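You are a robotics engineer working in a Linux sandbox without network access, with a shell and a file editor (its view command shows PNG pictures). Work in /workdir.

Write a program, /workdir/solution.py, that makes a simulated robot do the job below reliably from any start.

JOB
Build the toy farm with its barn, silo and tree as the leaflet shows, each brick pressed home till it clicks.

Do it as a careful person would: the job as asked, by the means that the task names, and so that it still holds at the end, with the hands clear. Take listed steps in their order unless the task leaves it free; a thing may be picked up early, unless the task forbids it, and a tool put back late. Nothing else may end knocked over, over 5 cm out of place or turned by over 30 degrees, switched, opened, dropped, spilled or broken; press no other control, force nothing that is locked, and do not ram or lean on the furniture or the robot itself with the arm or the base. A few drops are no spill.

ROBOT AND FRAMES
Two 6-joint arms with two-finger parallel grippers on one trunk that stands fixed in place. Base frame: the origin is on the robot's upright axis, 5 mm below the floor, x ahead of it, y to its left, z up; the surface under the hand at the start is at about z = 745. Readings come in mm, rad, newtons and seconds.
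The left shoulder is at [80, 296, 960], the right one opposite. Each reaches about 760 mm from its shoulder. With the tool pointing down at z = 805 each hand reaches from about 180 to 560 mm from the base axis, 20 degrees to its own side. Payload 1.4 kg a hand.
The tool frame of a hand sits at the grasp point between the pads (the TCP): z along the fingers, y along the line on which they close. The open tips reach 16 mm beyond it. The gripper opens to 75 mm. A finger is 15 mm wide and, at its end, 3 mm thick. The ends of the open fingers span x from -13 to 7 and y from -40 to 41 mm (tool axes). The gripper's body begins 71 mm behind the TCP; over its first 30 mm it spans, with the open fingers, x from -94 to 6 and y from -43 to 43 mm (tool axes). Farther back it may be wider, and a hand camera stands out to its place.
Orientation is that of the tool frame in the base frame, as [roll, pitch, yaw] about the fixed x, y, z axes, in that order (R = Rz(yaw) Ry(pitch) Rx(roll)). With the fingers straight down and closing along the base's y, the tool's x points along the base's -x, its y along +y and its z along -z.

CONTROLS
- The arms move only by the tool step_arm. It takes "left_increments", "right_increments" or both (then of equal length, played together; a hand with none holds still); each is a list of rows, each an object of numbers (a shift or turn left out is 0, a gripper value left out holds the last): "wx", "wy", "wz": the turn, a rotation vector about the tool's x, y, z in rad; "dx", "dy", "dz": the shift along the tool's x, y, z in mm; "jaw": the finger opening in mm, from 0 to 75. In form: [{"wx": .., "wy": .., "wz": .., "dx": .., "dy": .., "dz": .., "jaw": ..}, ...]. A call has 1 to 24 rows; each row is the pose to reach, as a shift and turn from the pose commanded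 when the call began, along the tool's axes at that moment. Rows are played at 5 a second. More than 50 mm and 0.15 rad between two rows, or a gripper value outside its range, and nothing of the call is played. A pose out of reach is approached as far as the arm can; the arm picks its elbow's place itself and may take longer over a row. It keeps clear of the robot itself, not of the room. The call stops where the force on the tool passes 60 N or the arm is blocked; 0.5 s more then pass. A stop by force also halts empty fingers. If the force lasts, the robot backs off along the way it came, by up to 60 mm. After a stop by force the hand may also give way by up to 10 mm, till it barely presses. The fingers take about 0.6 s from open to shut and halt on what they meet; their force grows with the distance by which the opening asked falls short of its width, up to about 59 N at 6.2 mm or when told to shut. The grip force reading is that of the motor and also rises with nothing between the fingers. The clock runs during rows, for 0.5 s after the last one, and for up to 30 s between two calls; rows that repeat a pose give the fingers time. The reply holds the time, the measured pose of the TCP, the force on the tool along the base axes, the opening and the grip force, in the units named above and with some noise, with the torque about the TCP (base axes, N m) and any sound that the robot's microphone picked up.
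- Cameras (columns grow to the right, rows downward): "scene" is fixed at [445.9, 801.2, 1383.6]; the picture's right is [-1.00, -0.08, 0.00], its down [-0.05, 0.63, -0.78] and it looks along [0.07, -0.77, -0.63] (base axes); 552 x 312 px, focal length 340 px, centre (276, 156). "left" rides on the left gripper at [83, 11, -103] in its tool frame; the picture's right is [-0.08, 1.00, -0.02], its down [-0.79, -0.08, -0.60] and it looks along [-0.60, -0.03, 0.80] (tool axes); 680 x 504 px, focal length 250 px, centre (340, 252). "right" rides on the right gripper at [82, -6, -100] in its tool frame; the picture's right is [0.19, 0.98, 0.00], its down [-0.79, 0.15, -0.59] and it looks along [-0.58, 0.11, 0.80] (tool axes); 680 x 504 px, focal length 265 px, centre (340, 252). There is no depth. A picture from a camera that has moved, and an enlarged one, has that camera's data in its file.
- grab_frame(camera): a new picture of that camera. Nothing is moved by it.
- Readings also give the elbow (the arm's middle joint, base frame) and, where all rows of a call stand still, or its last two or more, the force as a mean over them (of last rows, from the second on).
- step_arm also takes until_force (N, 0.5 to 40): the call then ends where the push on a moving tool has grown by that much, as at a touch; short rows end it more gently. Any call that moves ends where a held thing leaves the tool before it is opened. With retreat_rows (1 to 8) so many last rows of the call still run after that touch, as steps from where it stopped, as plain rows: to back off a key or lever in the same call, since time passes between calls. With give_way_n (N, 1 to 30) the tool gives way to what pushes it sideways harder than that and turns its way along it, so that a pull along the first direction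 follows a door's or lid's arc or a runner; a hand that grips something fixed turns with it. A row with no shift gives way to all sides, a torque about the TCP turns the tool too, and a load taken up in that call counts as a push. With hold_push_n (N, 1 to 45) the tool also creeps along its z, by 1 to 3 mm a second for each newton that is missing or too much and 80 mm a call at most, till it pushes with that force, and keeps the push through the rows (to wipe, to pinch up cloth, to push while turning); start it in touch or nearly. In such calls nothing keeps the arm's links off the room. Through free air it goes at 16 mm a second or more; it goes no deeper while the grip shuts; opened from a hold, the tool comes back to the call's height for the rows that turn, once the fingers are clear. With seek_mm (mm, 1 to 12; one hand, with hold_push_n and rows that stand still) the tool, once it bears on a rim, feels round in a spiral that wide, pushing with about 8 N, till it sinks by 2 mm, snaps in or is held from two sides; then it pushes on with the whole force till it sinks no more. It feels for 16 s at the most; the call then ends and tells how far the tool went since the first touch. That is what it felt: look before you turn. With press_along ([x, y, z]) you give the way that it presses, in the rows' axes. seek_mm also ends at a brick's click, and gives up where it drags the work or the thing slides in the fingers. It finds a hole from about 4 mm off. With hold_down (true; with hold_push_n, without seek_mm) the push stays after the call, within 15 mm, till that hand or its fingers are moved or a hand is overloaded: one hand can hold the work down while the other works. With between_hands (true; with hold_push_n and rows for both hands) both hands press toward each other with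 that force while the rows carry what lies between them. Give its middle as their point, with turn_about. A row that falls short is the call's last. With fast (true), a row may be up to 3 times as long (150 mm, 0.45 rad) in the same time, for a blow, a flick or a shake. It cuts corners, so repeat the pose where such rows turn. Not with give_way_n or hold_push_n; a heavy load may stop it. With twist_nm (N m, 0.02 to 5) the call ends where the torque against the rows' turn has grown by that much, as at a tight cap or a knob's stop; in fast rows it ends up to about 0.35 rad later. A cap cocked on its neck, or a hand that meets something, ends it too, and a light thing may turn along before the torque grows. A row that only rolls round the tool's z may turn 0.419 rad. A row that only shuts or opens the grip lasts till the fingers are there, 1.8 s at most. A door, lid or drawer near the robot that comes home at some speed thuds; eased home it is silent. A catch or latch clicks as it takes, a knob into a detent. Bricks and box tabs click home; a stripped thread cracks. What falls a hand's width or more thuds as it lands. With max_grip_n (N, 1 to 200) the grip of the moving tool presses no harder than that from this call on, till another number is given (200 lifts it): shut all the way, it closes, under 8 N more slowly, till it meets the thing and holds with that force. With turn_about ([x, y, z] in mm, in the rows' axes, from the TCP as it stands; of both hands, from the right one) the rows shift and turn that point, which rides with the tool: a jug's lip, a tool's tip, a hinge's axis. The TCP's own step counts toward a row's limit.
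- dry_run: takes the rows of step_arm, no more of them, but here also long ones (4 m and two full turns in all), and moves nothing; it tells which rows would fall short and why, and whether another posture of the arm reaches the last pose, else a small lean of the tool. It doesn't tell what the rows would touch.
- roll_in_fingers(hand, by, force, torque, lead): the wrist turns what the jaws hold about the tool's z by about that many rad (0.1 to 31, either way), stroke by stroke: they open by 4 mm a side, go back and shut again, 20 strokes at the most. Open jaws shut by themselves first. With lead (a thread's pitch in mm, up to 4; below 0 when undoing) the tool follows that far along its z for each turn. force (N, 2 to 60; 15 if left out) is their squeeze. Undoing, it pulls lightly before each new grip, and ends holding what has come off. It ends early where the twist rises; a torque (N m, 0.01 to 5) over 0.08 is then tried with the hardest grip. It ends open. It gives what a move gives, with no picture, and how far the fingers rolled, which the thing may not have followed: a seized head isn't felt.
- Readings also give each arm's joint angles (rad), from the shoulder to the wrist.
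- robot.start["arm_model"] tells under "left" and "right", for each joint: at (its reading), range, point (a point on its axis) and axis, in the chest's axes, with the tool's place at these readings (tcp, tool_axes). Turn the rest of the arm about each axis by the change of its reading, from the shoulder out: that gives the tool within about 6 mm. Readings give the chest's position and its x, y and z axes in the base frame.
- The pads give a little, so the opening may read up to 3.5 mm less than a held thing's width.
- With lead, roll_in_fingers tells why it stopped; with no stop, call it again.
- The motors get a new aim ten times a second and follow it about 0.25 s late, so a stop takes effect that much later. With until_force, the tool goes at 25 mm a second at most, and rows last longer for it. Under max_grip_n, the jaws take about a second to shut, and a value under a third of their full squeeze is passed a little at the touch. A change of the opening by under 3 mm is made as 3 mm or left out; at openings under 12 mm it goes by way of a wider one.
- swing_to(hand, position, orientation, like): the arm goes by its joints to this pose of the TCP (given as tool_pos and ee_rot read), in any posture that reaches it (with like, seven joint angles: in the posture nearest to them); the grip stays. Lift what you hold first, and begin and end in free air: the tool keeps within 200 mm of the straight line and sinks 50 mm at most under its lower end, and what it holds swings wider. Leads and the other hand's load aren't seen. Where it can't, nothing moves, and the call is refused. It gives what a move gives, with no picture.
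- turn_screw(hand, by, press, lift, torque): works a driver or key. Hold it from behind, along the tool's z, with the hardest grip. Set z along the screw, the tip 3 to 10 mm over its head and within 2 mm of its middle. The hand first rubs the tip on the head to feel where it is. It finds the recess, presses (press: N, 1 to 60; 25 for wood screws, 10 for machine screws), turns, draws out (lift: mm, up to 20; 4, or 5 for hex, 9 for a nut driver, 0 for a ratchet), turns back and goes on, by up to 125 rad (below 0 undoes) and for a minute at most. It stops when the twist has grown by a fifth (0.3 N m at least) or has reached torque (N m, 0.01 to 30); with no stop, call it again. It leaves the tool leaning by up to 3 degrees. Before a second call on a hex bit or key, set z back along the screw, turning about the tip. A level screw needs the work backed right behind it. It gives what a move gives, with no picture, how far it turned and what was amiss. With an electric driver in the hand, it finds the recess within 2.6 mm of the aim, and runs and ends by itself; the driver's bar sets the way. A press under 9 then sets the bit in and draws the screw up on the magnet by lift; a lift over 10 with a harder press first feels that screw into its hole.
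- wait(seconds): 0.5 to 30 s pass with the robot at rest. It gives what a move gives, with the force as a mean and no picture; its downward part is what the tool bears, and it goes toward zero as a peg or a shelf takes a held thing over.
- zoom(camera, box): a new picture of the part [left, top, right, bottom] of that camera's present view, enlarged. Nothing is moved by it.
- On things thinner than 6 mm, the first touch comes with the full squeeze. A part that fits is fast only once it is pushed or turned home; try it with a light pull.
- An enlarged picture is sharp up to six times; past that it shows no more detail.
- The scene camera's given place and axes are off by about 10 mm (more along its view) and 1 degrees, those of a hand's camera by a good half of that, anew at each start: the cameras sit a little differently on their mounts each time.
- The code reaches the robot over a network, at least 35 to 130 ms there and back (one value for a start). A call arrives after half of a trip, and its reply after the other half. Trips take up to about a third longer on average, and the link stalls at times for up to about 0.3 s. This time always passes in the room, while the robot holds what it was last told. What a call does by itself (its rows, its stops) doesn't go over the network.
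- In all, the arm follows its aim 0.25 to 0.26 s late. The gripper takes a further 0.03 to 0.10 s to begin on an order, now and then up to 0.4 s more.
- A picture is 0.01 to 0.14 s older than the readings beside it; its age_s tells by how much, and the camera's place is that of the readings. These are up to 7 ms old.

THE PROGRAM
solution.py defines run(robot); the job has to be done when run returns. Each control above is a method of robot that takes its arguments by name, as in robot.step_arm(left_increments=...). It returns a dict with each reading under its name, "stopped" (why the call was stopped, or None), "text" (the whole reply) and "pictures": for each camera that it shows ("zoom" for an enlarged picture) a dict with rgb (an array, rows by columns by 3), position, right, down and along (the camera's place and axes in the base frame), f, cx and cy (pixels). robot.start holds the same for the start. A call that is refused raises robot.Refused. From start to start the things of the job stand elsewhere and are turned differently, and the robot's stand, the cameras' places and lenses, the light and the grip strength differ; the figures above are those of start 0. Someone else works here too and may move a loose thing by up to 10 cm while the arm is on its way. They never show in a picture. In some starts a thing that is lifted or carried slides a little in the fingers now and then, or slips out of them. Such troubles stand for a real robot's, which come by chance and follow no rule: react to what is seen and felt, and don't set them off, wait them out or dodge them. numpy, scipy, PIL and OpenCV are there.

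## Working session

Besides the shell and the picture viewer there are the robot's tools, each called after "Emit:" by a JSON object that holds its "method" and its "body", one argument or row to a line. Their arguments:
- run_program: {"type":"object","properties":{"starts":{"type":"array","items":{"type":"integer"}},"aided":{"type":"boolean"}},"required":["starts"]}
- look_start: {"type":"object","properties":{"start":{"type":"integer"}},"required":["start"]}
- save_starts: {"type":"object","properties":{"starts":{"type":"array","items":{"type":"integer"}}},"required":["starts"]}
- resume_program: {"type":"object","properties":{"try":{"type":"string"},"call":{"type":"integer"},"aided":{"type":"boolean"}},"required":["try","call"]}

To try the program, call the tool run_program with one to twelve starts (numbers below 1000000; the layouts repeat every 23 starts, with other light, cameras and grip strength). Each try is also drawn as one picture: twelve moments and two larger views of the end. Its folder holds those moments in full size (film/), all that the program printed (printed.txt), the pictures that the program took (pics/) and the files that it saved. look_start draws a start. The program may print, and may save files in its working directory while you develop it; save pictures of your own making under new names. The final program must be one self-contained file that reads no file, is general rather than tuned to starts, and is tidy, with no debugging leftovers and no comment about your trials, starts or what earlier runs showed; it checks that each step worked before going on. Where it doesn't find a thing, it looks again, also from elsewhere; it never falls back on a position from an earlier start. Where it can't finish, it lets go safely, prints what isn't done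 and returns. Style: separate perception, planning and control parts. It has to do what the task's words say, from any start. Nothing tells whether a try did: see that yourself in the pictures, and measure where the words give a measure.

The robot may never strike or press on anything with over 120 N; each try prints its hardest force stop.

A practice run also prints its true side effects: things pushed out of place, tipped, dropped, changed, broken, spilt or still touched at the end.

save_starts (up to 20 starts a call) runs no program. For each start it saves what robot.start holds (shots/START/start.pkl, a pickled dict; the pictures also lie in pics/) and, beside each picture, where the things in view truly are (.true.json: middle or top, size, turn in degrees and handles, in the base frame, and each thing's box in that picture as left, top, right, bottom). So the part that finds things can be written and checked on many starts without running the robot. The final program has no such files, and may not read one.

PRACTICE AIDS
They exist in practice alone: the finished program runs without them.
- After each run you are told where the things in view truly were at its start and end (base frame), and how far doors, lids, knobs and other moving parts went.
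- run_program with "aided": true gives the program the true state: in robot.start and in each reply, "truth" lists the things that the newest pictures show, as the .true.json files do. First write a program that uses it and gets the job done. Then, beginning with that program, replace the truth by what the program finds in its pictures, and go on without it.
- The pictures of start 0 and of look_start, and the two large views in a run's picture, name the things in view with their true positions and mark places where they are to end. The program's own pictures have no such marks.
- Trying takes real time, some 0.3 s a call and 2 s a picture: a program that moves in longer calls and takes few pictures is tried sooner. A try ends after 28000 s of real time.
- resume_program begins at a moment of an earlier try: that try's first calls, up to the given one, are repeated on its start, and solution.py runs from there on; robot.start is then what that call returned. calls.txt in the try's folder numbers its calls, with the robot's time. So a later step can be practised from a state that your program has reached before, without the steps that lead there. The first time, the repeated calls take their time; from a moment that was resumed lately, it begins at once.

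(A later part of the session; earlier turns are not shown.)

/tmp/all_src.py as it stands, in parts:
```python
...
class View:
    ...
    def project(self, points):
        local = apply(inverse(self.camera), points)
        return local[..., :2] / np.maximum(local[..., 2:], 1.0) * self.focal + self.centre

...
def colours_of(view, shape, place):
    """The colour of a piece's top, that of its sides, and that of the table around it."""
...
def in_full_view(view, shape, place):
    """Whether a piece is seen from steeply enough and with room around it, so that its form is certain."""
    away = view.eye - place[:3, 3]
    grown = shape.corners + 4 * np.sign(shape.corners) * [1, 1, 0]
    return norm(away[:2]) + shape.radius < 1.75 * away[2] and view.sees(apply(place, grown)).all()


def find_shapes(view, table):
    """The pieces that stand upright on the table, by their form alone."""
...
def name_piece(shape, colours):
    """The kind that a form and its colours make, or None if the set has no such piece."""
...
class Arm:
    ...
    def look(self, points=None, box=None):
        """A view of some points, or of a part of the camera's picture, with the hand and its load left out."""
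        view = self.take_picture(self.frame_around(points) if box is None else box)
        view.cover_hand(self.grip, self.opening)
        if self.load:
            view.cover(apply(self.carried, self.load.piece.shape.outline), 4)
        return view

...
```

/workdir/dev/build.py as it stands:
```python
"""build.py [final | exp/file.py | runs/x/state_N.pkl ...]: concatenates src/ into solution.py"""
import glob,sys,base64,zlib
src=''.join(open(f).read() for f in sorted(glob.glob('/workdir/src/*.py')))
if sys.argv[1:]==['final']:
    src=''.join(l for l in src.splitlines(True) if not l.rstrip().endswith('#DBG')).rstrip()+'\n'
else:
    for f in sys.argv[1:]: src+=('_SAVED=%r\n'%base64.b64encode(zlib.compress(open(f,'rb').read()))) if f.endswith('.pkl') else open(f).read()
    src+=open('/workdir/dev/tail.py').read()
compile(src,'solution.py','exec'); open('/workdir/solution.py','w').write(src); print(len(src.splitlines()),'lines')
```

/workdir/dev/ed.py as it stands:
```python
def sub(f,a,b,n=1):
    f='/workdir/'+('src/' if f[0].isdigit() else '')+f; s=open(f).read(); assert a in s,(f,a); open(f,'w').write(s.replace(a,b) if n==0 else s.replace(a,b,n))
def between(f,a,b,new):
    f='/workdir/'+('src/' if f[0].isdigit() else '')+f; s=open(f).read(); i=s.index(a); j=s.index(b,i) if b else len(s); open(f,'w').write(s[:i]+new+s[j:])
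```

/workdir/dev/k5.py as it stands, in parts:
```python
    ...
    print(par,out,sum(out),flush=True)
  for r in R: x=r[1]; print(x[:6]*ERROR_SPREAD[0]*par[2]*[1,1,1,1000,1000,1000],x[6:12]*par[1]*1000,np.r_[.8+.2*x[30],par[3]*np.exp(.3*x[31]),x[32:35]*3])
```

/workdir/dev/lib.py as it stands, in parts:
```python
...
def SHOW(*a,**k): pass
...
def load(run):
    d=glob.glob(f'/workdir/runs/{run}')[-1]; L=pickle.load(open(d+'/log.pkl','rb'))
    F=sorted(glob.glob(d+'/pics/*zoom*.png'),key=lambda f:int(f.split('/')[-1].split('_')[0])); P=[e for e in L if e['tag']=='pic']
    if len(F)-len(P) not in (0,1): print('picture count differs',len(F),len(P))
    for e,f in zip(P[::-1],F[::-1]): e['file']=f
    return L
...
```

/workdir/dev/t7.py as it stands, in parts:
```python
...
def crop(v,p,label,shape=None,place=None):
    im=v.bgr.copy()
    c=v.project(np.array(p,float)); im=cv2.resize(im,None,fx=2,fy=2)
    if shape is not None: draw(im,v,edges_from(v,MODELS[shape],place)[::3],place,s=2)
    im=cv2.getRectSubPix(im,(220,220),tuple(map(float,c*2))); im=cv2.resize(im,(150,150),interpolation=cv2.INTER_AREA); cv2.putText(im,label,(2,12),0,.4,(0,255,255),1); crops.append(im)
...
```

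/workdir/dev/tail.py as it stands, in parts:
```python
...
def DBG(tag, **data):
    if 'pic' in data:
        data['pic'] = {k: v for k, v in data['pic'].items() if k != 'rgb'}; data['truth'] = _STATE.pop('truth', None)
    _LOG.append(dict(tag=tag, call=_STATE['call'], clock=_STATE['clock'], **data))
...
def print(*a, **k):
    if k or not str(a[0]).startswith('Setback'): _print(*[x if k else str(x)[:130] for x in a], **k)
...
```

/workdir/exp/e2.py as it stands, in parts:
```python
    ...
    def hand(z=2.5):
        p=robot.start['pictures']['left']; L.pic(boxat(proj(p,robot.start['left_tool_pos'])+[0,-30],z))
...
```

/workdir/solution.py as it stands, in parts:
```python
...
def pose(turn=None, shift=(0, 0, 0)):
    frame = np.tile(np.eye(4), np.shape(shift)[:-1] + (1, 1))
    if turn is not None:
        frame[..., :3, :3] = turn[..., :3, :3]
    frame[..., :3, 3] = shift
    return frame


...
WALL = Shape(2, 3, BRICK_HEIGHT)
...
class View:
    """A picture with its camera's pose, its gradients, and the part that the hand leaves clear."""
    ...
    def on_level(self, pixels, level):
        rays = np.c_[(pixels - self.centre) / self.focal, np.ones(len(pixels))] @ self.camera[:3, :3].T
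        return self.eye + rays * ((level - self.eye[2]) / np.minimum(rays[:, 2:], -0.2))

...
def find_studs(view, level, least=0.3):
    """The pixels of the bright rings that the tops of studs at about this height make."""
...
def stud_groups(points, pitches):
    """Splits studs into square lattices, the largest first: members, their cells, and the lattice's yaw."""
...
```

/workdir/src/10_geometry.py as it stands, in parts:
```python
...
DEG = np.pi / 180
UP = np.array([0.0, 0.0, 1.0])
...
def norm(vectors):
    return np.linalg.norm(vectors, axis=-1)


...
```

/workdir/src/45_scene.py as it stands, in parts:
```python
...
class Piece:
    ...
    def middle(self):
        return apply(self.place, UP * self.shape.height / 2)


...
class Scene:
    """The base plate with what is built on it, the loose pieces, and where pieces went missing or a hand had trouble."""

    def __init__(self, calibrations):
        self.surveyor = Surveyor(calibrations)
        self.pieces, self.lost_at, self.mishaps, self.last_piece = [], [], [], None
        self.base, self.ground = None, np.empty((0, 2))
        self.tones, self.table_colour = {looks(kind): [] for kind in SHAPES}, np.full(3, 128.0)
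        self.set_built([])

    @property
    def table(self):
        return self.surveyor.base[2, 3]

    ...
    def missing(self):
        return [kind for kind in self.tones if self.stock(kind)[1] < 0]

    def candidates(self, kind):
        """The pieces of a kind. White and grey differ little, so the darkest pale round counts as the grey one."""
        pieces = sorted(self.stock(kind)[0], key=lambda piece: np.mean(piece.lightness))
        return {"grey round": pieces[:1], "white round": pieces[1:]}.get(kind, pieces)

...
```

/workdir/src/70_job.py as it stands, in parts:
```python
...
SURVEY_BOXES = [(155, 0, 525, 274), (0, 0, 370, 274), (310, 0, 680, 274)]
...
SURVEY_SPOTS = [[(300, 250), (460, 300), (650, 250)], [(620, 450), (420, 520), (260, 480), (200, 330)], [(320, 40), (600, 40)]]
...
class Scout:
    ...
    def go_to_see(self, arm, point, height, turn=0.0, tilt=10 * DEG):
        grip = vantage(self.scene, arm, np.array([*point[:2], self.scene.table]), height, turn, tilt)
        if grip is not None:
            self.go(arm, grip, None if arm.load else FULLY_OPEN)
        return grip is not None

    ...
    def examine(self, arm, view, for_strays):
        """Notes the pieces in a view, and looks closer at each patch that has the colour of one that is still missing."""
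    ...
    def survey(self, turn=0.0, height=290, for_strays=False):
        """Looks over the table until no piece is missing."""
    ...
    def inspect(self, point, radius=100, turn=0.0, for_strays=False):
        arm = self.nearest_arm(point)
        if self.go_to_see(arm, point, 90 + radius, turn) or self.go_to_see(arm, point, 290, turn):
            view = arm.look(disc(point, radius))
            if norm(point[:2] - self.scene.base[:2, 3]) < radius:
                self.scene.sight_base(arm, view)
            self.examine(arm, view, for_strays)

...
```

View /workdir/view/s239.png

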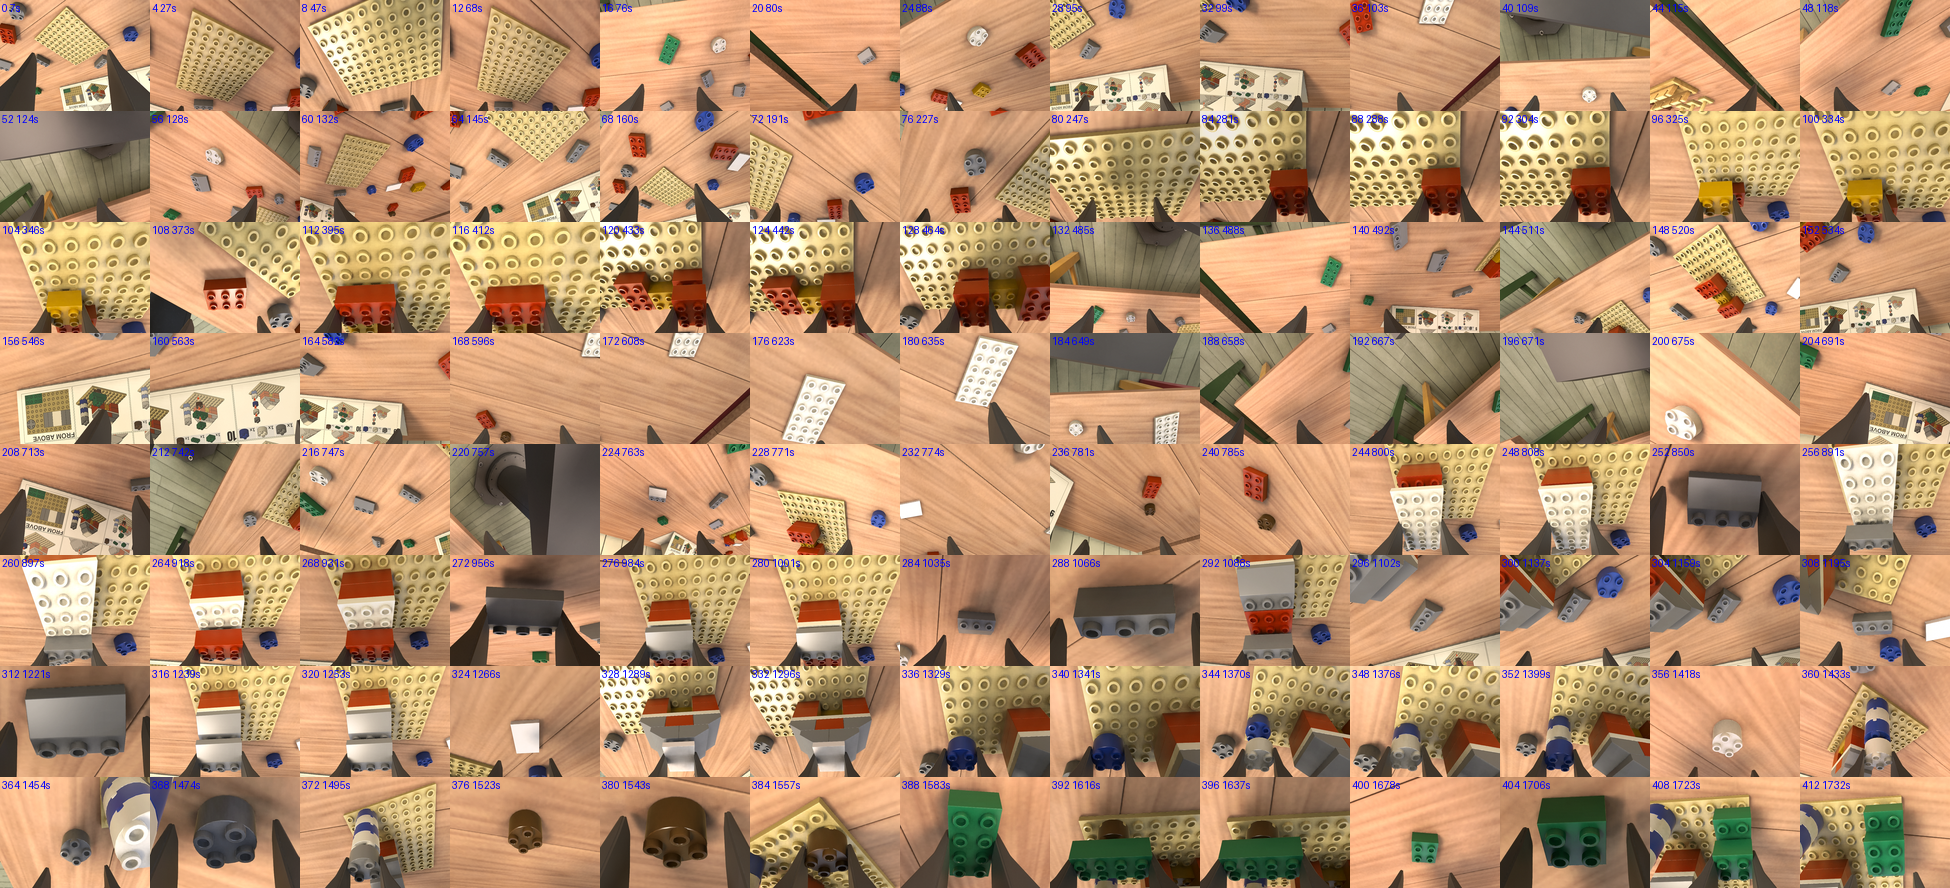

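```bash
cd /workdir && python - <<'E'
from PIL import Image, ImageDraw
import glob,os
d='runs/049_start239'
T={int(l.split()[0]):float(l.split()[1]) for l in open(d+'/calls.txt')}
calls=[int(l.split()[0]) for l in open(d+'/calls.txt') if 'zoom' in l]
fs=sorted(glob.glob(d+'/pics/*_zoom.png'),key=lambda f:int(os.path.basename(f).split('_')[0]))
sel=list(range(65,77))+list(range(172,184))+list(range(198,204))+list(range(237,243))
M=Image.new('RGB',(6*260,6*193))
for k,i in enumerate(sel):
    im=Image.open(fs[i]).convert('RGB').resize((260,193),Image.LANCZOS)
    ImageDraw.Draw(im).text((2,2),f'{i} {T[calls[i]]:.0f}s c{calls[i]}',fill=(0,0,255))
    M.paste(im,(k%6*260,k//6*193))
M.save('view/s239b.png')
E
```

```text
(no output)
```

View /workdir/view/s239b.png

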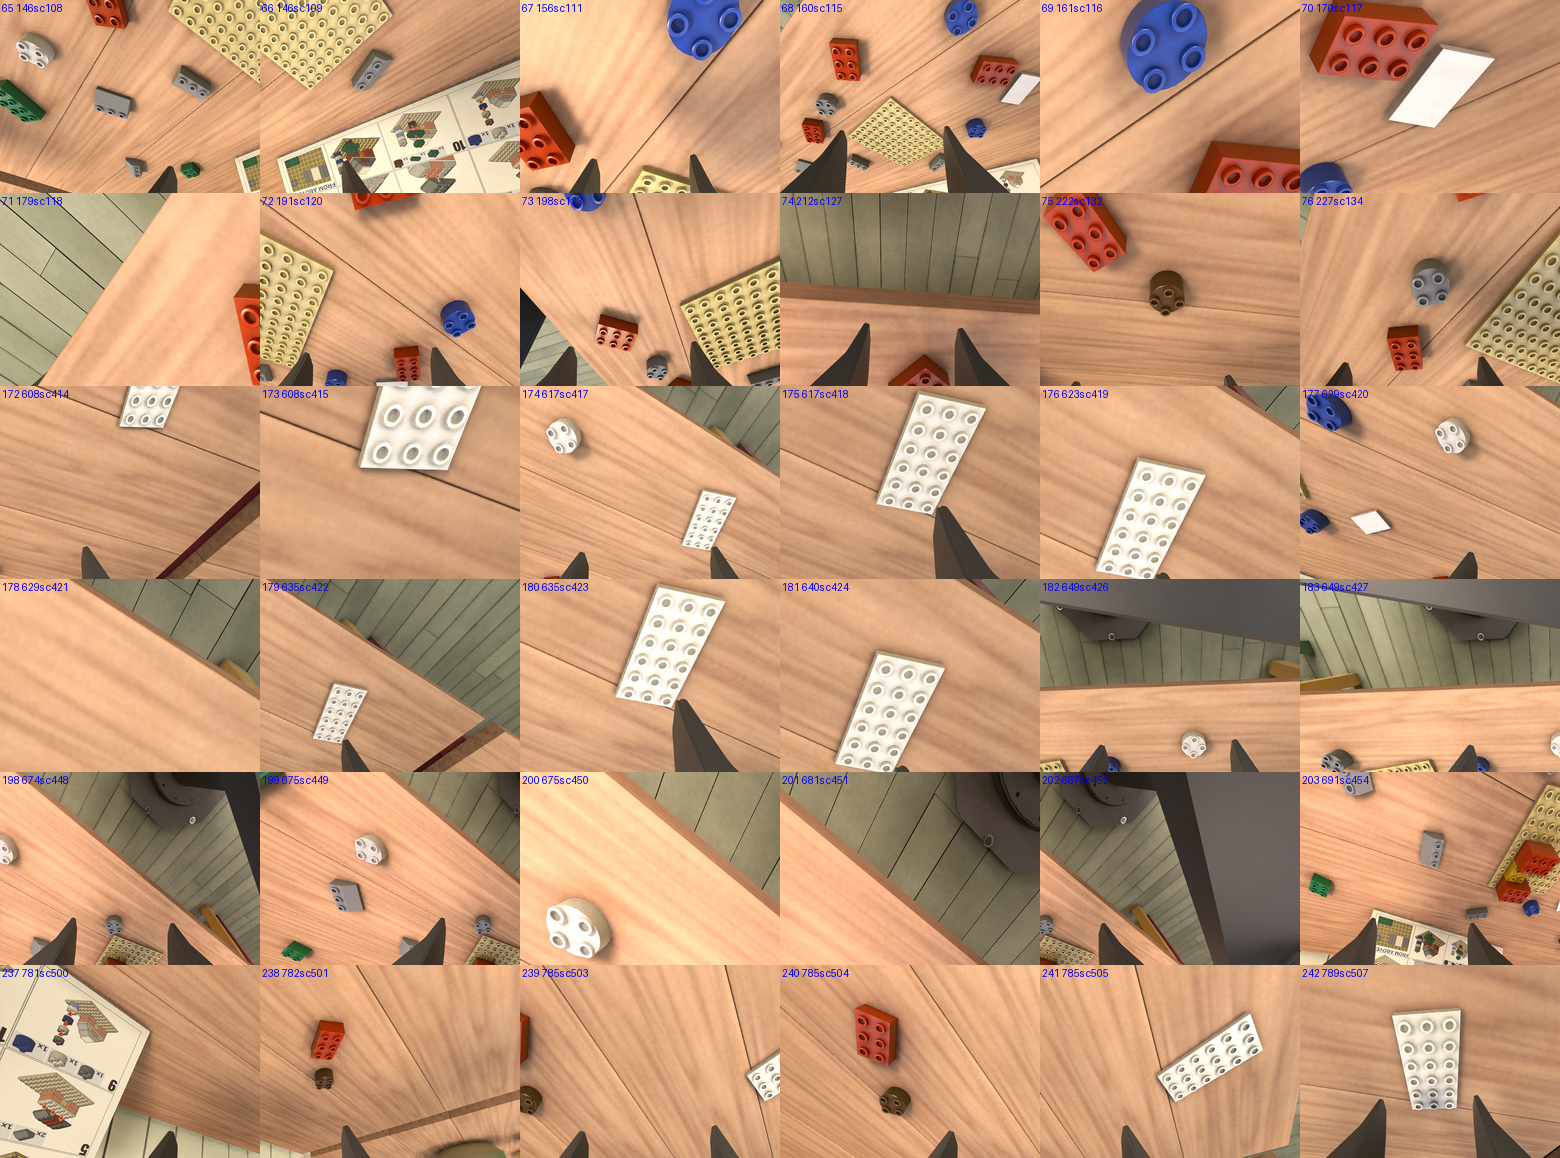

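```bash
cd /workdir && python - <<'E'
from PIL import Image, ImageDraw
import glob,os
def frames(d,sel):
    T={int(l.split()[0]):float(l.split()[1]) for l in open(d+'/calls.txt')}
    calls=[int(l.split()[0]) for l in open(d+'/calls.txt') if 'zoom' in l]
    fs=sorted(glob.glob(d+'/pics/*_zoom.png'),key=lambda f:int(os.path.basename(f).split('_')[0]))
    for i in sel:
        im=Image.open(fs[i]).convert('RGB').resize((160,119),Image.LANCZOS)
        ImageDraw.Draw(im).text((2,2),f'{d[-3:]} {i} {T[calls[i]]:.0f}s',fill=(0,0,255))
        yield im
ims=list(frames('runs/049_start239',range(31,43)))+list(frames('runs/049_start238',range(30,318,6)))
M=Image.new('RGB',(12*160,5*119))
for k,im in enumerate(ims): M.paste(im,(k%12*160,k//12*119))
M.save('view/s239c.png')
E
cat dev/tail.py | head -70; cat dev/ed.py; grep -n "DBG" src/45_scene.py src/70_job.py | cut -c1-170 | head -40
```

```text
# ---- development wrapper ----
import pickle as _pickle, traceback as _tb, time as _time
_LOG = []
_STATE = dict(call=0, clock=0.0)
_TRACE = open('trace.txt', 'w')
np.set_printoptions(suppress=True, linewidth=220, precision=1)
def DBG(tag, **data):
    if 'pic' in data:
        data['pic'] = {k: v for k, v in data['pic'].items() if k != 'rgb'}; data['truth'] = _STATE.pop('truth', None)
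    _LOG.append(dict(tag=tag, call=_STATE['call'], clock=_STATE['clock'], **data))
def SHOW(*a):
    a = [round(float(x), 2) if isinstance(x, (float, np.floating)) else x for x in a]
    print(f"[{_STATE['call']} {_STATE['clock']:.0f}s]", *a, file=_TRACE, flush=True)
def TW(T):
    t = pose_twist(T) if np.ndim(T) == 2 else np.array(T)
    return np.r_[t[:3], t[3:] / DEG]
def _shared():
    d = {f'shape{k}': v for k, v in dict(SHAPES, base=BASE).items()}
    d.update({f'step{i}': v for i, v in enumerate(DESIGN)})
    d.update({f'grasp{k}{i}': g for k, v in SHAPES.items() for i, g in enumerate(GRASPS[v])})
    d.update({f'class{k}': v for k, v in globals().items() if isinstance(v, type) and v.__module__ == Arm.__module__})
    return d
class _Pick(_pickle.Pickler):
    def persistent_id(s, o): return 'robot' if isinstance(o, _Proxy) else s.ids.get(id(o))
class _Unpick(_pickle.Unpickler):
    def persistent_load(s, k): return s.things[k]
def CHECK(builder, **more):
    with open(f"state_{_STATE['call']}.pkl", 'wb') as f:
        p = _Pick(f); p.ids = {id(v): k for k, v in _shared().items()}; p.dump(dict(builder=builder, call=_STATE['call'], **more))
def RESUME(robot):
    import io, base64, zlib
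    u = _Unpick(io.BytesIO(zlib.decompress(base64.b64decode(_SAVED)))); u.things = dict(_shared(), robot=robot)
    d = u.load(); _STATE['call'] = d['call']
    return d
class _Proxy:
    def __init__(s, r): s._r = r; s.start = r.start; s.Refused = r.Refused
    def __getattr__(s, name):
        def call(**kw):
            r = getattr(s._r, name)(**kw)
            _STATE['call'] += 1; _STATE['clock'] = r.get('clock', _STATE['clock'])
            if r.get('truth'): _STATE['truth'] = r['truth']
            extra = [l for l in r['text'].split('\n') if not l.startswith(('left_', 'right_', 'clock', 'chest', 'left joints', 'right joints', 'stops so'))]
            if extra and not r.get('pictures'): SHOW('  TEXT', name, extra)
            return r
        return call
_print = print
def print(*a, **k):
    if k or not str(a[0]).startswith('Setback'): _print(*[x if k else str(x)[:130] for x in a], **k)
_run = run
def run(robot):
    t = _time.time()
    try: _run(_Proxy(robot))
    except Exception:
        SHOW(_tb.format_exc()); _print('CRASH', _tb.format_exc()[-300:])
    finally:
        SHOW('real', _time.time() - t, 'cpu', _time.process_time())
        _pickle.dump(_LOG, open('log.pkl', 'wb'))
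def sub(f,a,b,n=1):
    f='/workdir/'+('src/' if f[0].isdigit() else '')+f; s=open(f).read(); assert a in s,(f,a); open(f,'w').write(s.replace(a,b) if n==0 else s.replace(a,b,n))
def between(f,a,b,new):
    f='/workdir/'+('src/' if f[0].isdigit() else '')+f; s=open(f).read(); i=s.index(a); j=s.index(b,i) if b else len(s); open(f,'w').write(s[:i]+new+s[j:])
src/45_scene.py:110:        SHOW('  last built', step, fit.outline, fit.studs, np.round(TW(inverse(self.base @ step.seat) @ fit.place), 2).tolist())  #DBG
src/45_scene.py:143:            SHOW('  base refit weak', fit and (fit.outline, fit.studs, fit.share))  #DBG
src/45_scene.py:147:        DBG('base', place=fit.place, outline=fit.outline, studs=fit.studs, share=fit.share, built=len(self.built))  #DBG
src/45_scene.py:159:        DBG('fit', kind=load.piece.kind, place=fit.place, expected=arm.carried, stage='hand')  #DBG
src/45_scene.py:160:        SHOW('  in hand', fit.outline, fit.studs, TW(inverse(arm.grip) @ fit.place @ inverse(load.in_hand)))  #DBG
src/45_scene.py:173:        DBG('fit', kind=piece.kind, place=fit.place, expected=piece.place, stage='low')  #DBG
src/45_scene.py:174:        SHOW('  close look', fit.outline, fit.studs, TW(pose_gap(piece.place, fit.place)), 'z', fit.place[2, 3] - self.table)  #DBG
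src/45_scene.py:191:            DBG('colour', kind=kind, place=fit.place, colours=colours, form=(shape.columns, shape.rows, shape.form))  #DBG
src/45_scene.py:199:                SHOW('  new', found.kind, found.middle, yaw_of(found.place) / DEG, fit.outline, fit.studs, [p.kind for p in near])  #DBG
src/45_scene.py:210:                    SHOW('  gone', piece.kind, piece.middle, fit.outline, fit.studs)  #DBG
src/70_job.py:78:            SHOW('CALIBRATE AGAIN')  #DBG
src/70_job.py:87:                    SHOW('  lead', kind, point)  #DBG
src/70_job.py:116:                    SHOW('SURPLUS', piece.kind, piece.middle)  #DBG
src/70_job.py:123:                SHOW('SEARCH', scene.missing(), spot)  #DBG
src/70_job.py:172:        SHOW('  approach', piece in scene.pieces, gap[:3], turn / DEG)  #DBG
src/70_job.py:180:        SHOW('PICK', piece.kind, arm.side, piece.middle, 'tilt', grasp.tilt / DEG, 'width', grasp.width)  #DBG
src/70_job.py:188:        SHOW('  gripped', arm.opening, TW(inverse(arm.grip) @ piece.place @ grasp.grip))  #DBG
src/70_job.py:213:        SHOW('PUT', load.piece.kind, place[:3, 3], 'lean', lean_of(place) / DEG)  #DBG
src/70_job.py:220:        SHOW('  put z', arm.carried[2, 3] - place[2, 3], 'lean', lean_of(arm.carried) / DEG, bool(sure))  #DBG
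src/70_job.py:232:        SHOW('DRAG', piece.kind, arm.side, piece.middle, last[:3, 3] - first[:3, 3], first[:3, 2], 'tip', first[:3, 3] - piece.middle)  #DBG
src/70_job.py:236:        SHOW('  drag contact', TW(pose_gap(first, arm.grip)), arm.force)  #DBG
src/70_job.py:242:        SHOW('  drag end', TW(pose_gap(last, arm.grip)), arm.force)  #DBG
src/70_job.py:256:        SHOW('SHIFT BASE', arm.side, shift, TW(grip))  #DBG
src/70_job.py:262:        SHOW('  base contact', TW(pose_gap(scene.base @ grip, arm.grip)))  #DBG
src/70_job.py:269:            SHOW('  base end', arm.opening, TW(pose_gap(grips[-1], arm.grip)))  #DBG
src/70_job.py:275:        SHOW('  base left', TW(pose_gap(scene.base, shifted(planned, shift))))  #DBG
src/70_job.py:297:            SHOW('  aligned', np.round(TW(off), 2).tolist())  #DBG
src/70_job.py:315:        SHOW('  touch', load.piece.kind, np.round(TW(off), 2).tolist(), arm.force)  #DBG
src/70_job.py:327:                SHOW('  press' if self.ear.clicked else '  pressed so far', force, np.round(TW(inverse(self.scene.base @ seat) @ arm.carried), 2).tolist
src/70_job.py:337:        SHOW('PLACE', load.step, arm.side, aside)  #DBG
src/70_job.py:341:        SHOW('  hover', TW(inverse(self.scene.base @ seat) @ arm.carried))  #DBG
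src/70_job.py:350:            SHOW('  missed')  #DBG
src/70_job.py:359:        before = arm.grip  #DBG
src/70_job.py:361:        SHOW('  released', TW(pose_gap(before, arm.grip)), arm.opening)  #DBG
src/70_job.py:388:                SHOW('  tip press', force, arm.force, TW(pose_gap(top, arm.grip)))  #DBG
src/70_job.py:403:            SHOW('TIP PRESS', step, arm.side, point, lean_of(grip) / DEG, 'open', ear.open_joints)  #DBG
src/70_job.py:546:                SHOW('DROPPED', arm.load.piece.kind, arm.carried[:3, 3] - UP * scene.table, inverse(scene.base) @ arm.carried[:, 3])  #DBG
src/70_job.py:559:            CHECK(self)  #DBG
src/70_job.py:567:                SHOW('SETBACK', setback)  #DBG
```

View /workdir/view/s239c.png

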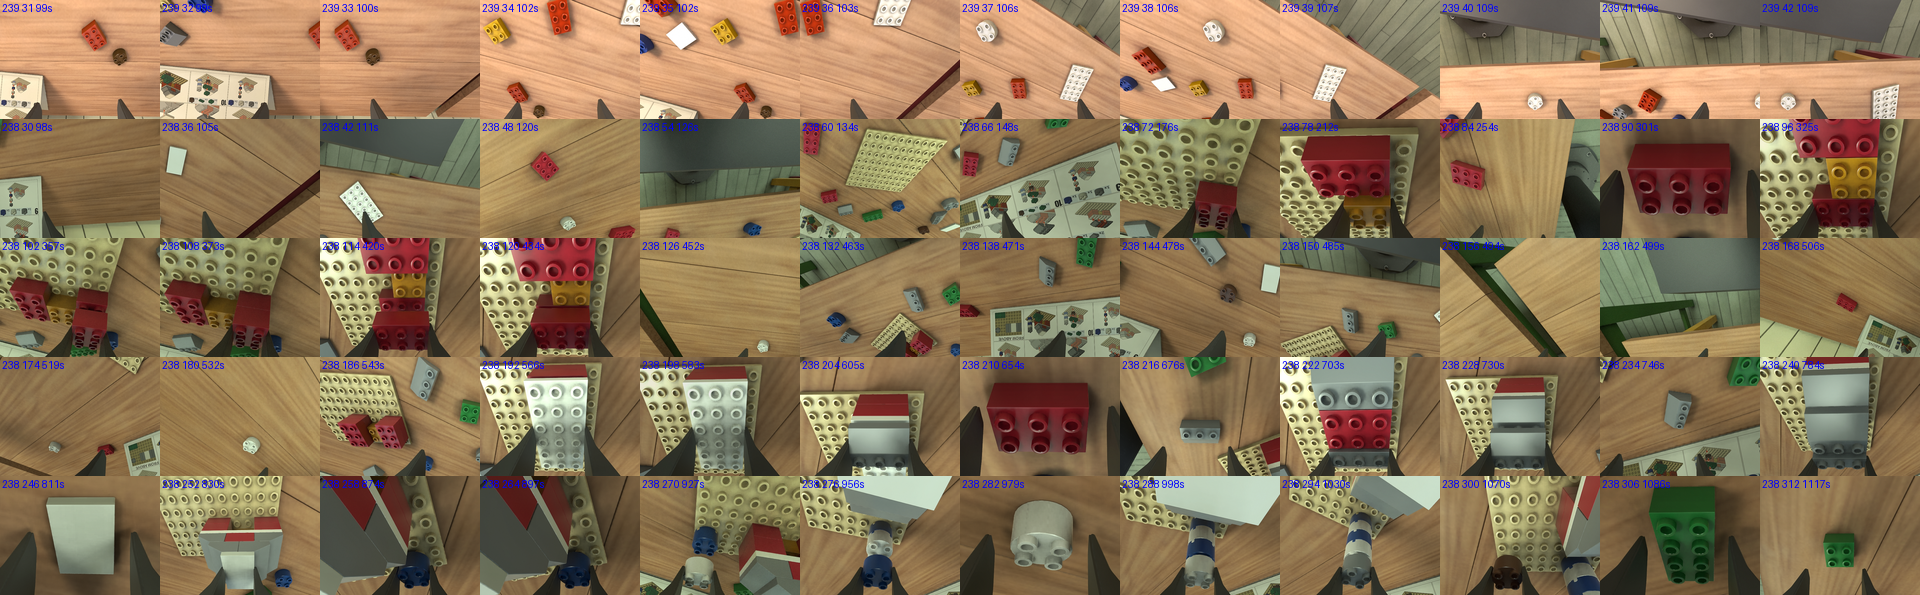

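```bash
cd /workdir && cp solution.py solution_final_049.py && cat runs/049_start239/pics/$(ls runs/049_start239/pics | grep zoom.json | head -1) | head -c 600; echo; cat > dev/g1.py <<'E'
import sys,glob,os,json
sys.path.insert(0,'/workdir')
from solution_final_049 import *
from PIL import Image, ImageDraw
from multiprocessing import Pool
Z={233:747,234:742,235:755,236:750,237:751,238:744,239:751,240:748,241:740,242:741,243:748,244:744}
def one(a):
    s,i,f=a
    j=json.load(open(f[:-3]+'json')); rgb=np.array(Image.open(f).convert('RGB'))
    cam=pose(np.stack([j[k] for k in('right','down','along')],1),j['position']); table=Z[s]-5.3
    if cam[2,3]-table<215: return []
    v=View(dict(j,rgb=rgb),cam); level=table+WALL.top
    px=find_studs(v,level); pts=v.on_level(px,level); out=[]
    for m,_ in stud_groups(pts,(13.2,18.5)):
        c=px[m].mean(0); out.append((s,i,len(m),pts[m].mean(0),Image.fromarray(rgb).crop((c[0]-50,c[1]-50,c[0]+50,c[1]+50)).resize((40,40))))
    return out
jobs=[(s,i,f) for s in Z for i,f in enumerate(sorted(glob.glob(f'/workdir/runs/049_start{s}/pics/*_zoom.png'),key=lambda f:int(os.path.basename(f).split('_')[0])))]
cv2.setNumThreads(1)
R=sum(Pool(4).map(one,jobs,20),[])
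far=sorted([r for r in R if r[3][0]>630],key=lambda r:-r[3][0])
print(len(R),len(far))
M=Image.new('RGB',(30*40,(len(far)//30+1)*50),'white')
for k,r in enumerate(far):
    M.paste(r[4],(k%30*40,k//30*50)); ImageDraw.Draw(M).text((k%30*40,k//30*50+39),f'{r[3][0]:.0f} {r[2]}',fill=0)
M.save('/workdir/view/a.png')
E
time python dev/g1.py
```

```text
{"position": [310.2, 200.2, 1015.0], "right": [0.4353, 0.8993, -0.0431], "down": [0.6078, -0.2582, 0.751], "along": [0.6642, -0.3531, -0.6589], "f": 570.7, "cx": 326.9, "cy": 268.0, "age_s": 0.039}
5331 2564
real	0m51.305s
user	1m34.087s
sys	0m5.164s
```

View /workdir/view/a.png

```text
read_image /workdir/view/a.png failed: ret.returncode=1, ret.stderr=b'convert: the picture is 1200x4300 pixels; each side may be at most 4096\n'
```

```bash
cd /workdir && python - <<'E'
s=open('dev/g1.py').read()
s=s.replace("px=find_studs(v,level);","px=find_studs(v,level,float(sys.argv[1]));")
s=s.replace("print(len(R),len(far))","print(len(R),len(far),np.bincount([r[2] for r in far])[:10]); far=[r for r in far if r[2]>=3]; far=far[::len(far)//450+1]")
open('dev/g1.py','w').write(s)
E
python dev/g1.py 0.4
```

```text
2700 446 [  0   0 193 142  61  18  20   1   3   4]
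```

View /workdir/view/a.png

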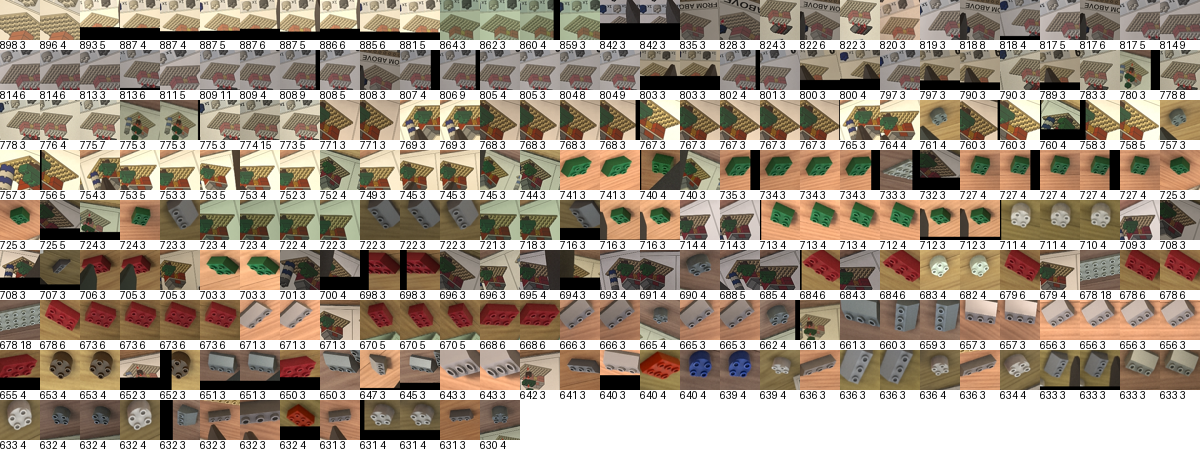

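```bash
cd /workdir && python - <<'E'
s=open('dev/g1.py').read()
i=s.index("    px=find_studs"); j=s.index("    return out")
s=s[:i]+"""    out=[]
    dark=(rgb.max(2)<0.3*np.median(rgb.max(2)))&(np.ptp(rgb,axis=2)<22)
    dark=cv2.morphologyEx(dark.astype(np.uint8),cv2.MORPH_OPEN,np.ones((9,9)))
    n,lab=cv2.connectedComponents(dark); hand=np.isin(lab,np.unique(lab[-3])[1:])
    v.clear[cv2.dilate(hand.astype(np.uint8),np.ones((17,17)))>0]=0
    for shape,fit in find_shapes(v,table):
        kind=name_piece(shape,colours_of(v,shape,fit.place))
        if kind and not in_full_view(v,shape,fit.place):
            c=v.project(fit.place[:3,3]+10*UP); out.append((s,i,kind,fit.place[:3,3],Image.fromarray(rgb).crop((c[0]-80,c[1]-80,c[0]+80,c[1]+80)).resize((40,40))))
"""+s[j:]
i=s.index("far=sorted"); j=s.index("M=Image.new")
s=s[:i]+"""far=[]
for r in R:
    if not any(o[0]==r[0] and o[2]==r[2] and norm(o[3]-r[3])<45 for o in far): far.append(r)
far.sort(key=lambda r:(r[2],-r[3][0])); print(len(R),len(far)); print([(r[0],r[1]) for r in R if r[2]=='white plate' and r[0] in (238,239)])
"""+s[j:].replace("{r[2]}","{r[2][0]+r[2].split()[1][0]}")
open('dev/g2.py','w').write(s)
E
nproc; time python dev/g2.py
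```

```text
2
540 218
[(238, 24), (238, 37), (238, 38), (238, 133), (238, 146), (238, 147), (238, 185), (239, 42), (239, 145), (239, 175), (239, 176), (239, 180), (239, 181), (239, 184), (239, 229), (239, 230), (239, 231)]
real	2m18.308s
user	4m25.863s
sys	0m5.635s
```

View /workdir/view/a.png

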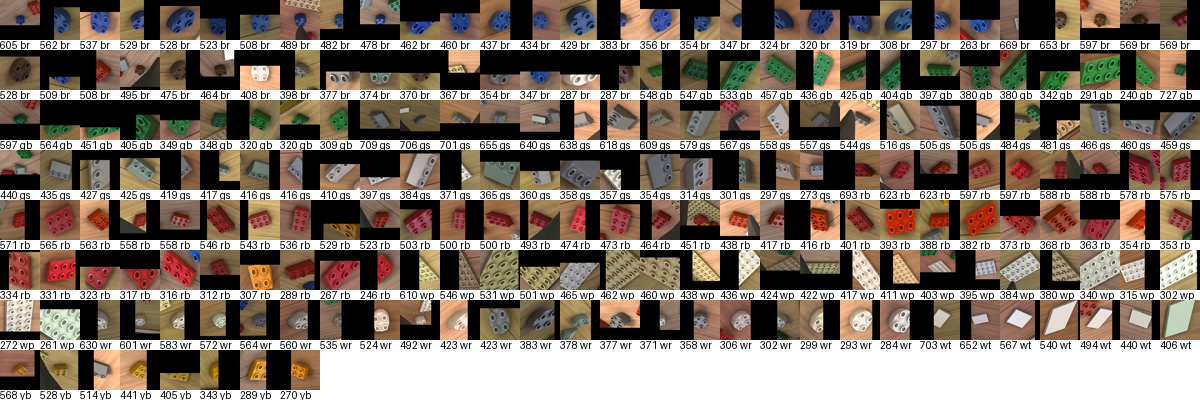

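```bash
cd /workdir && sed -n 182,212p src/45_scene.py && sed -n 88,100p src/70_job.py
```

```text
        return True

    def sight_pieces(self, view):
        """Brings the list of the pieces that stand on the table up to date with a view."""
        view = view.without([apply(self.base @ seat, shape.outline) for shape, seat in self.farm.parts])
        unseen = list(self.pieces)
        for shape, fit in find_shapes(view, self.table):
            colours = colours_of(view, shape, fit.place)
            kind = name_piece(shape, colours)
            DBG('colour', kind=kind, place=fit.place, colours=colours, form=(shape.columns, shape.rows, shape.form))  #DBG
            near = [piece for piece in unseen if norm(piece.middle[:2] - fit.place[:2, 3]) < 20]
            unseen = [piece for piece in unseen if piece not in near]
            if not kind or not in_full_view(view, shape, fit.place) or any(piece.stray for piece in near):
                continue
            found = next((piece for piece in near if piece.kind == kind), None)
            if not found:
                found = Piece(kind, fit.place, [])
                SHOW('  new', found.kind, found.middle, yaw_of(found.place) / DEG, fit.outline, fit.studs, [p.kind for p in near])  #DBG
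                self.pieces = [piece for piece in self.pieces if piece not in near] + [found]
            found.place = fit.place
            found.lightness.append(lightness_of(*colours))
            self.tones[kind] = self.tones[kind][-10:] + list(tone(np.array(colours[:2])) - tone(colours[2]))
        for piece in unseen:
            if in_full_view(view, piece.shape, piece.place):
                fit = refit(view, MODELS[piece.shape], piece.place, AS_IT_LAY if piece.stray else ON_TABLE, 8)
                if convincing(piece.shape, fit) or fit.outline > (0.6 if piece.stray else 0.8):
                    piece.place = fit.place
                else:
                    SHOW('  gone', piece.kind, piece.middle, fit.outline, fit.studs)  #DBG
                    self.forget(piece)

                    scene.sight_stray(arm.look(disc(point, 25 + 1.5 * SHAPES[kind].radius)), kind, point)

    def survey(self, turn=0.0, height=290, for_strays=False):
        """Looks over the table until no piece is missing."""
        for number, spots in enumerate(SURVEY_SPOTS):
            for arm, (x, y) in itertools.product(self.arms[::1 if number % 2 else -1], spots):
                spot = x, y * np.sign(arm.linkage.foot[1])
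                if self.scene.missing() and self.go_to_see(arm, spot, height, turn, 5 * DEG):
                    for box in SURVEY_BOXES:
                        self.examine(arm, arm.look(box=box), for_strays)

    def inspect(self, point, radius=100, turn=0.0, for_strays=False):
        arm = self.nearest_arm(point)
```

```bash
cd /workdir && python - <<'E'
import sys; sys.path.insert(0,'dev')
from ed import *
sub('45_scene.py','''            if not kind or not in_full_view(view, shape, fit.place) or any(piece.stray for piece in near):
                continue
''','''            if not kind or any(piece.stray for piece in near):
                continue
            if not in_full_view(view, shape, fit.place):
                self.glimpses = [point for point in self.glimpses if norm(point - fit.place[:3, 3]) > 30] + [fit.place[:3, 3]]
                continue
''')
sub('45_scene.py','''    """The base plate with what is built on it, the loose pieces, and where pieces went missing or a hand had trouble."""
''','''    """The base plate with what is built on it, the loose pieces, and where pieces went missing or a hand had trouble.

    A glimpse is the place of a piece that was seen too poorly to be sure of its form.
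    """
''')
sub('45_scene.py','self.pieces, self.lost_at, self.mishaps, self.last_piece = [], [], [], None','self.pieces, self.glimpses, self.lost_at, self.mishaps, self.last_piece = [], [], [], [], None')
sub('45_scene.py','''    def candidates(self, kind):''','''    def explains(self, point):
        return any(norm(piece.middle[:2] - point[:2]) < piece.shape.radius + 8 for piece in self.pieces)

    def candidates(self, kind):''')
between('70_job.py','    def survey(self','    def inspect(self','''    def survey(self, turn=0.0, height=290, for_strays=False):
        """Looks over the table, and then closely at what was only glimpsed, until no piece is missing."""
        scene = self.scene
        scene.glimpses = []
        for number, spots in enumerate(SURVEY_SPOTS):
            for arm, (x, y) in itertools.product(self.arms[::1 if number % 2 else -1], spots):
                spot = x, y * np.sign(arm.linkage.foot[1])
                if scene.missing() and self.go_to_see(arm, spot, height, turn, 5 * DEG):
                    for box in SURVEY_BOXES:
                        self.examine(arm, arm.look(box=box), for_strays)
        for point in list(scene.glimpses):
            if scene.missing() and not scene.explains(point):
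                SHOW('GLIMPSE', point, scene.missing())  #DBG
                self.inspect(point, turn=turn)

''')
E
python dev/build.py; cat dev/sum.py
```

```text
2859 lines
"""sum.py GLOB: one short line of events per run"""
import sys,glob,re
for d in sorted(glob.glob('/workdir/runs/'+sys.argv[1])):
    out=[];cur='';n=0
    for l in open(d+'/trace.txt'):
        m=re.match(r'\[(\d+) (\d+)s\]\s+(.*)',l)
        if not m: continue
        c,t=m[1],m[3]
        if t.startswith('PLACE'): out.append(' ')
        elif t.startswith('missed'): out.append('x')
        elif t.startswith('TEXT') and 'pop' in t: out.append(f'<POP{c}>')
        elif t.startswith('press '): out.append(t.split()[1])
        elif t.startswith('pressed so far'): out.append('.')
        elif t.startswith('TIP PRESS'): out.append('t' if t.endswith(' 0') else f'T{c}:'); k=len(out)-1
        elif t.startswith('tip press'): out[k]=out[k] if out[k]=='t' and int(t.split()[2])<30 else out[k].split(':')[0]+':'+t.split()[2]
        elif t.startswith('DRAG'): out.append('d')
        elif t.startswith('PUT'): out.append('p')
        elif t.startswith('SHIFT'): out.append('S')
        elif t.startswith('slid'): out.append(f'<slid {c}>')
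        elif t.startswith(('SETBACK','DROPPED','CALIBRATE','SURPLUS','Traceback','RIGHT','FALLEN','CHECK')): out.append(f'<{c} {t.replace("SETBACK the ","")[:60]}>')
    print(d.split('/')[-1],m[2]+'s',''.join(out)[:int(sys.argv[2]) if sys.argv[2:] else 700])
```

Emit:
{"method": "run_program", "body": {
  "starts": [239,238]
}}

```text
start 239: the program ran to its end; ended at 1166 s after 858 calls; force stops 0; side effects: none; picture: runs/050_start239/film.png
truly, at the start (base frame, mm): beige base plate middle [520.0, 88.0, 751.0], turned -160.0 degrees; red two-by-three brick middle [424.0, -47.0, 758.0], turned 142.0 degrees; red two-by-three brick middle [568.0, 452.0, 758.0], turned 48.0 degrees; yellow two-by-two brick middle [445.0, 379.0, 758.0], turned 141.0 degrees; red two-by-three brick middle [370.0, 472.0, 758.0], turned 41.0 degrees; red two-by-three brick middle [343.0, 97.0, 758.0], turned 150.0 degrees; white three-by-six building plate middle [276.0, 574.0, 751.0], turned -154.0 degrees; red two-by-three brick middle [443.0, 268.0, 758.0], turned -122.0 degrees; grey two-by-three sloped brick middle [513.0, -167.0, 758.0], turned 124.0 degrees; grey two-by-three sloped brick middle [551.0, -38.0, 758.0], turned -68.0 degrees; grey two-by-three sloped brick middle [630.0, 141.0, 758.0], turned 41.0 degrees; grey two-by-three sloped brick middle [650.0, -294.0, 758.0], turned -137.0 degrees; white two-by-three building tile middle [496.0, 303.0, 749.0], turned -37.0 degrees; blue round brick middle [390.0, 161.0, 758.0], turned -87.0 degrees; white round brick middle [412.0, -174.0, 758.0], turned -64.0 degrees; blue round brick middle [546.0, 232.0, 758.0], turned -116.0 degrees
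truly, at the end (base frame, mm): beige base plate middle [458.0, 134.0, 751.0], turned -160.0 degrees; red two-by-three brick middle [526.0, 133.0, 764.0], turned 110.0 degrees; red two-by-three brick middle [496.0, 122.0, 809.0], turned 110.0 degrees; yellow two-by-two brick middle [499.0, 115.0, 764.0], turned 110.0 degrees; red two-by-three brick middle [466.0, 111.0, 783.0], turned -70.0 degrees; red two-by-three brick middle [526.0, 133.0, 783.0], turned 110.0 degrees; white three-by-six building plate middle [496.0, 122.0, 796.0], turned -160.0 degrees; red two-by-three brick middle [466.0, 111.0, 764.0], turned -70.0 degrees; grey two-by-three sloped brick middle [526.0, 133.0, 809.0], turned 20.0 degrees; grey two-by-three sloped brick middle [511.0, 128.0, 828.0], turned 20.0 degrees; grey two-by-three sloped brick middle [558.0, 221.0, 758.0], turned 44.0 degrees; grey two-by-three sloped brick middle [466.0, 111.0, 809.0], turned -160.0 degrees; white two-by-three building tile middle [496.0, 303.0, 749.0], turned -37.0 degrees; blue round brick middle [330.0, 250.0, 758.0], turned -90.0 degrees; white round brick middle [412.0, -174.0, 758.0], turned -64.0 degrees; blue round brick middle [582.0, 268.0, 758.0], turned -90.0 degrees
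Giving up: there was no headway.
Not done: grey slope of step 6, white tile of step 7, blue round of step 8, white round of step 8, blue round of step 9, white rou

start 238: the program ran to its end; ended at 1193 s after 1100 calls; force stops 0; side effects: none; picture: runs/050_start238/film.png
truly, at the start (base frame, mm): beige base plate middle [422.0, 71.0, 744.0], turned -61.0 degrees; red two-by-three brick middle [323.0, -275.0, 751.0], turned -18.0 degrees; red two-by-three brick middle [481.0, -107.0, 751.0], turned 29.0 degrees; yellow two-by-two brick middle [403.0, -139.0, 751.0], turned -69.0 degrees; red two-by-three brick middle [577.0, 24.0, 751.0], turned -36.0 degrees; red two-by-three brick middle [407.0, -383.0, 751.0], turned -149.0 degrees; white three-by-six building plate middle [262.0, 391.0, 744.0], turned -128.0 degrees; red two-by-three brick middle [673.0, -193.0, 751.0], turned 83.0 degrees; grey two-by-three sloped brick middle [301.0, 156.0, 751.0], turned -90.0 degrees; grey two-by-three sloped brick middle [412.0, 381.0, 751.0], turned 151.0 degrees; grey two-by-three sloped brick middle [365.0, -71.0, 751.0], turned 27.0 degrees; grey two-by-three sloped brick middle [588.0, 108.0, 751.0], turned -121.0 degrees; white two-by-three building tile middle [407.0, 498.0, 742.0], turned -161.0 degrees; blue round brick middle [469.0, 220.0, 751.0], turned -67.0 degrees; white round brick middle [579.0, -340.0, 751.0], turned -63.0 degrees; blue round brick middle [308.0, -60.0, 751.0], turned 94.0 degrees
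truly, at the end (base frame, mm): beige base plate middle [419.0, 73.0, 744.0], turned -61.0 degrees; red two-by-three brick middle [440.0, 85.0, 757.0], turned 29.0 degrees; red two-by-three brick middle [409.0, 141.0, 757.0], turned 29.0 degrees; yellow two-by-two brick middle [432.0, 117.0, 757.0], turned -61.0 degrees; red two-by-three brick middle [440.0, 85.0, 776.0], turned -151.0 degrees; red two-by-three brick middle [409.0, 141.0, 776.0], turned -151.0 degrees; white three-by-six building plate middle [425.0, 113.0, 789.0], turned 119.0 degrees; red two-by-three brick middle [425.0, 113.0, 802.0], turned -151.0 degrees; grey two-by-three sloped brick middle [440.0, 85.0, 802.0], turned -61.0 degrees; grey two-by-three sloped brick middle [409.0, 141.0, 802.0], turned 119.0 degrees; grey two-by-three sloped brick middle [417.0, 127.0, 821.0], turned 119.0 degrees; grey two-by-three sloped brick middle [432.0, 99.0, 821.0], turned -61.0 degrees; white two-by-three building tile middle [425.0, 113.0, 832.0], turned -151.0 degrees; blue round brick middle [478.0, 33.0, 757.0], turned -151.0 degrees; white round brick middle [478.0, 33.0, 776.0], turned -61.0 degrees; blue round brick middle [478.0, 33.0, 796.0], turned 119.0 degrees
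The farm is built.
```

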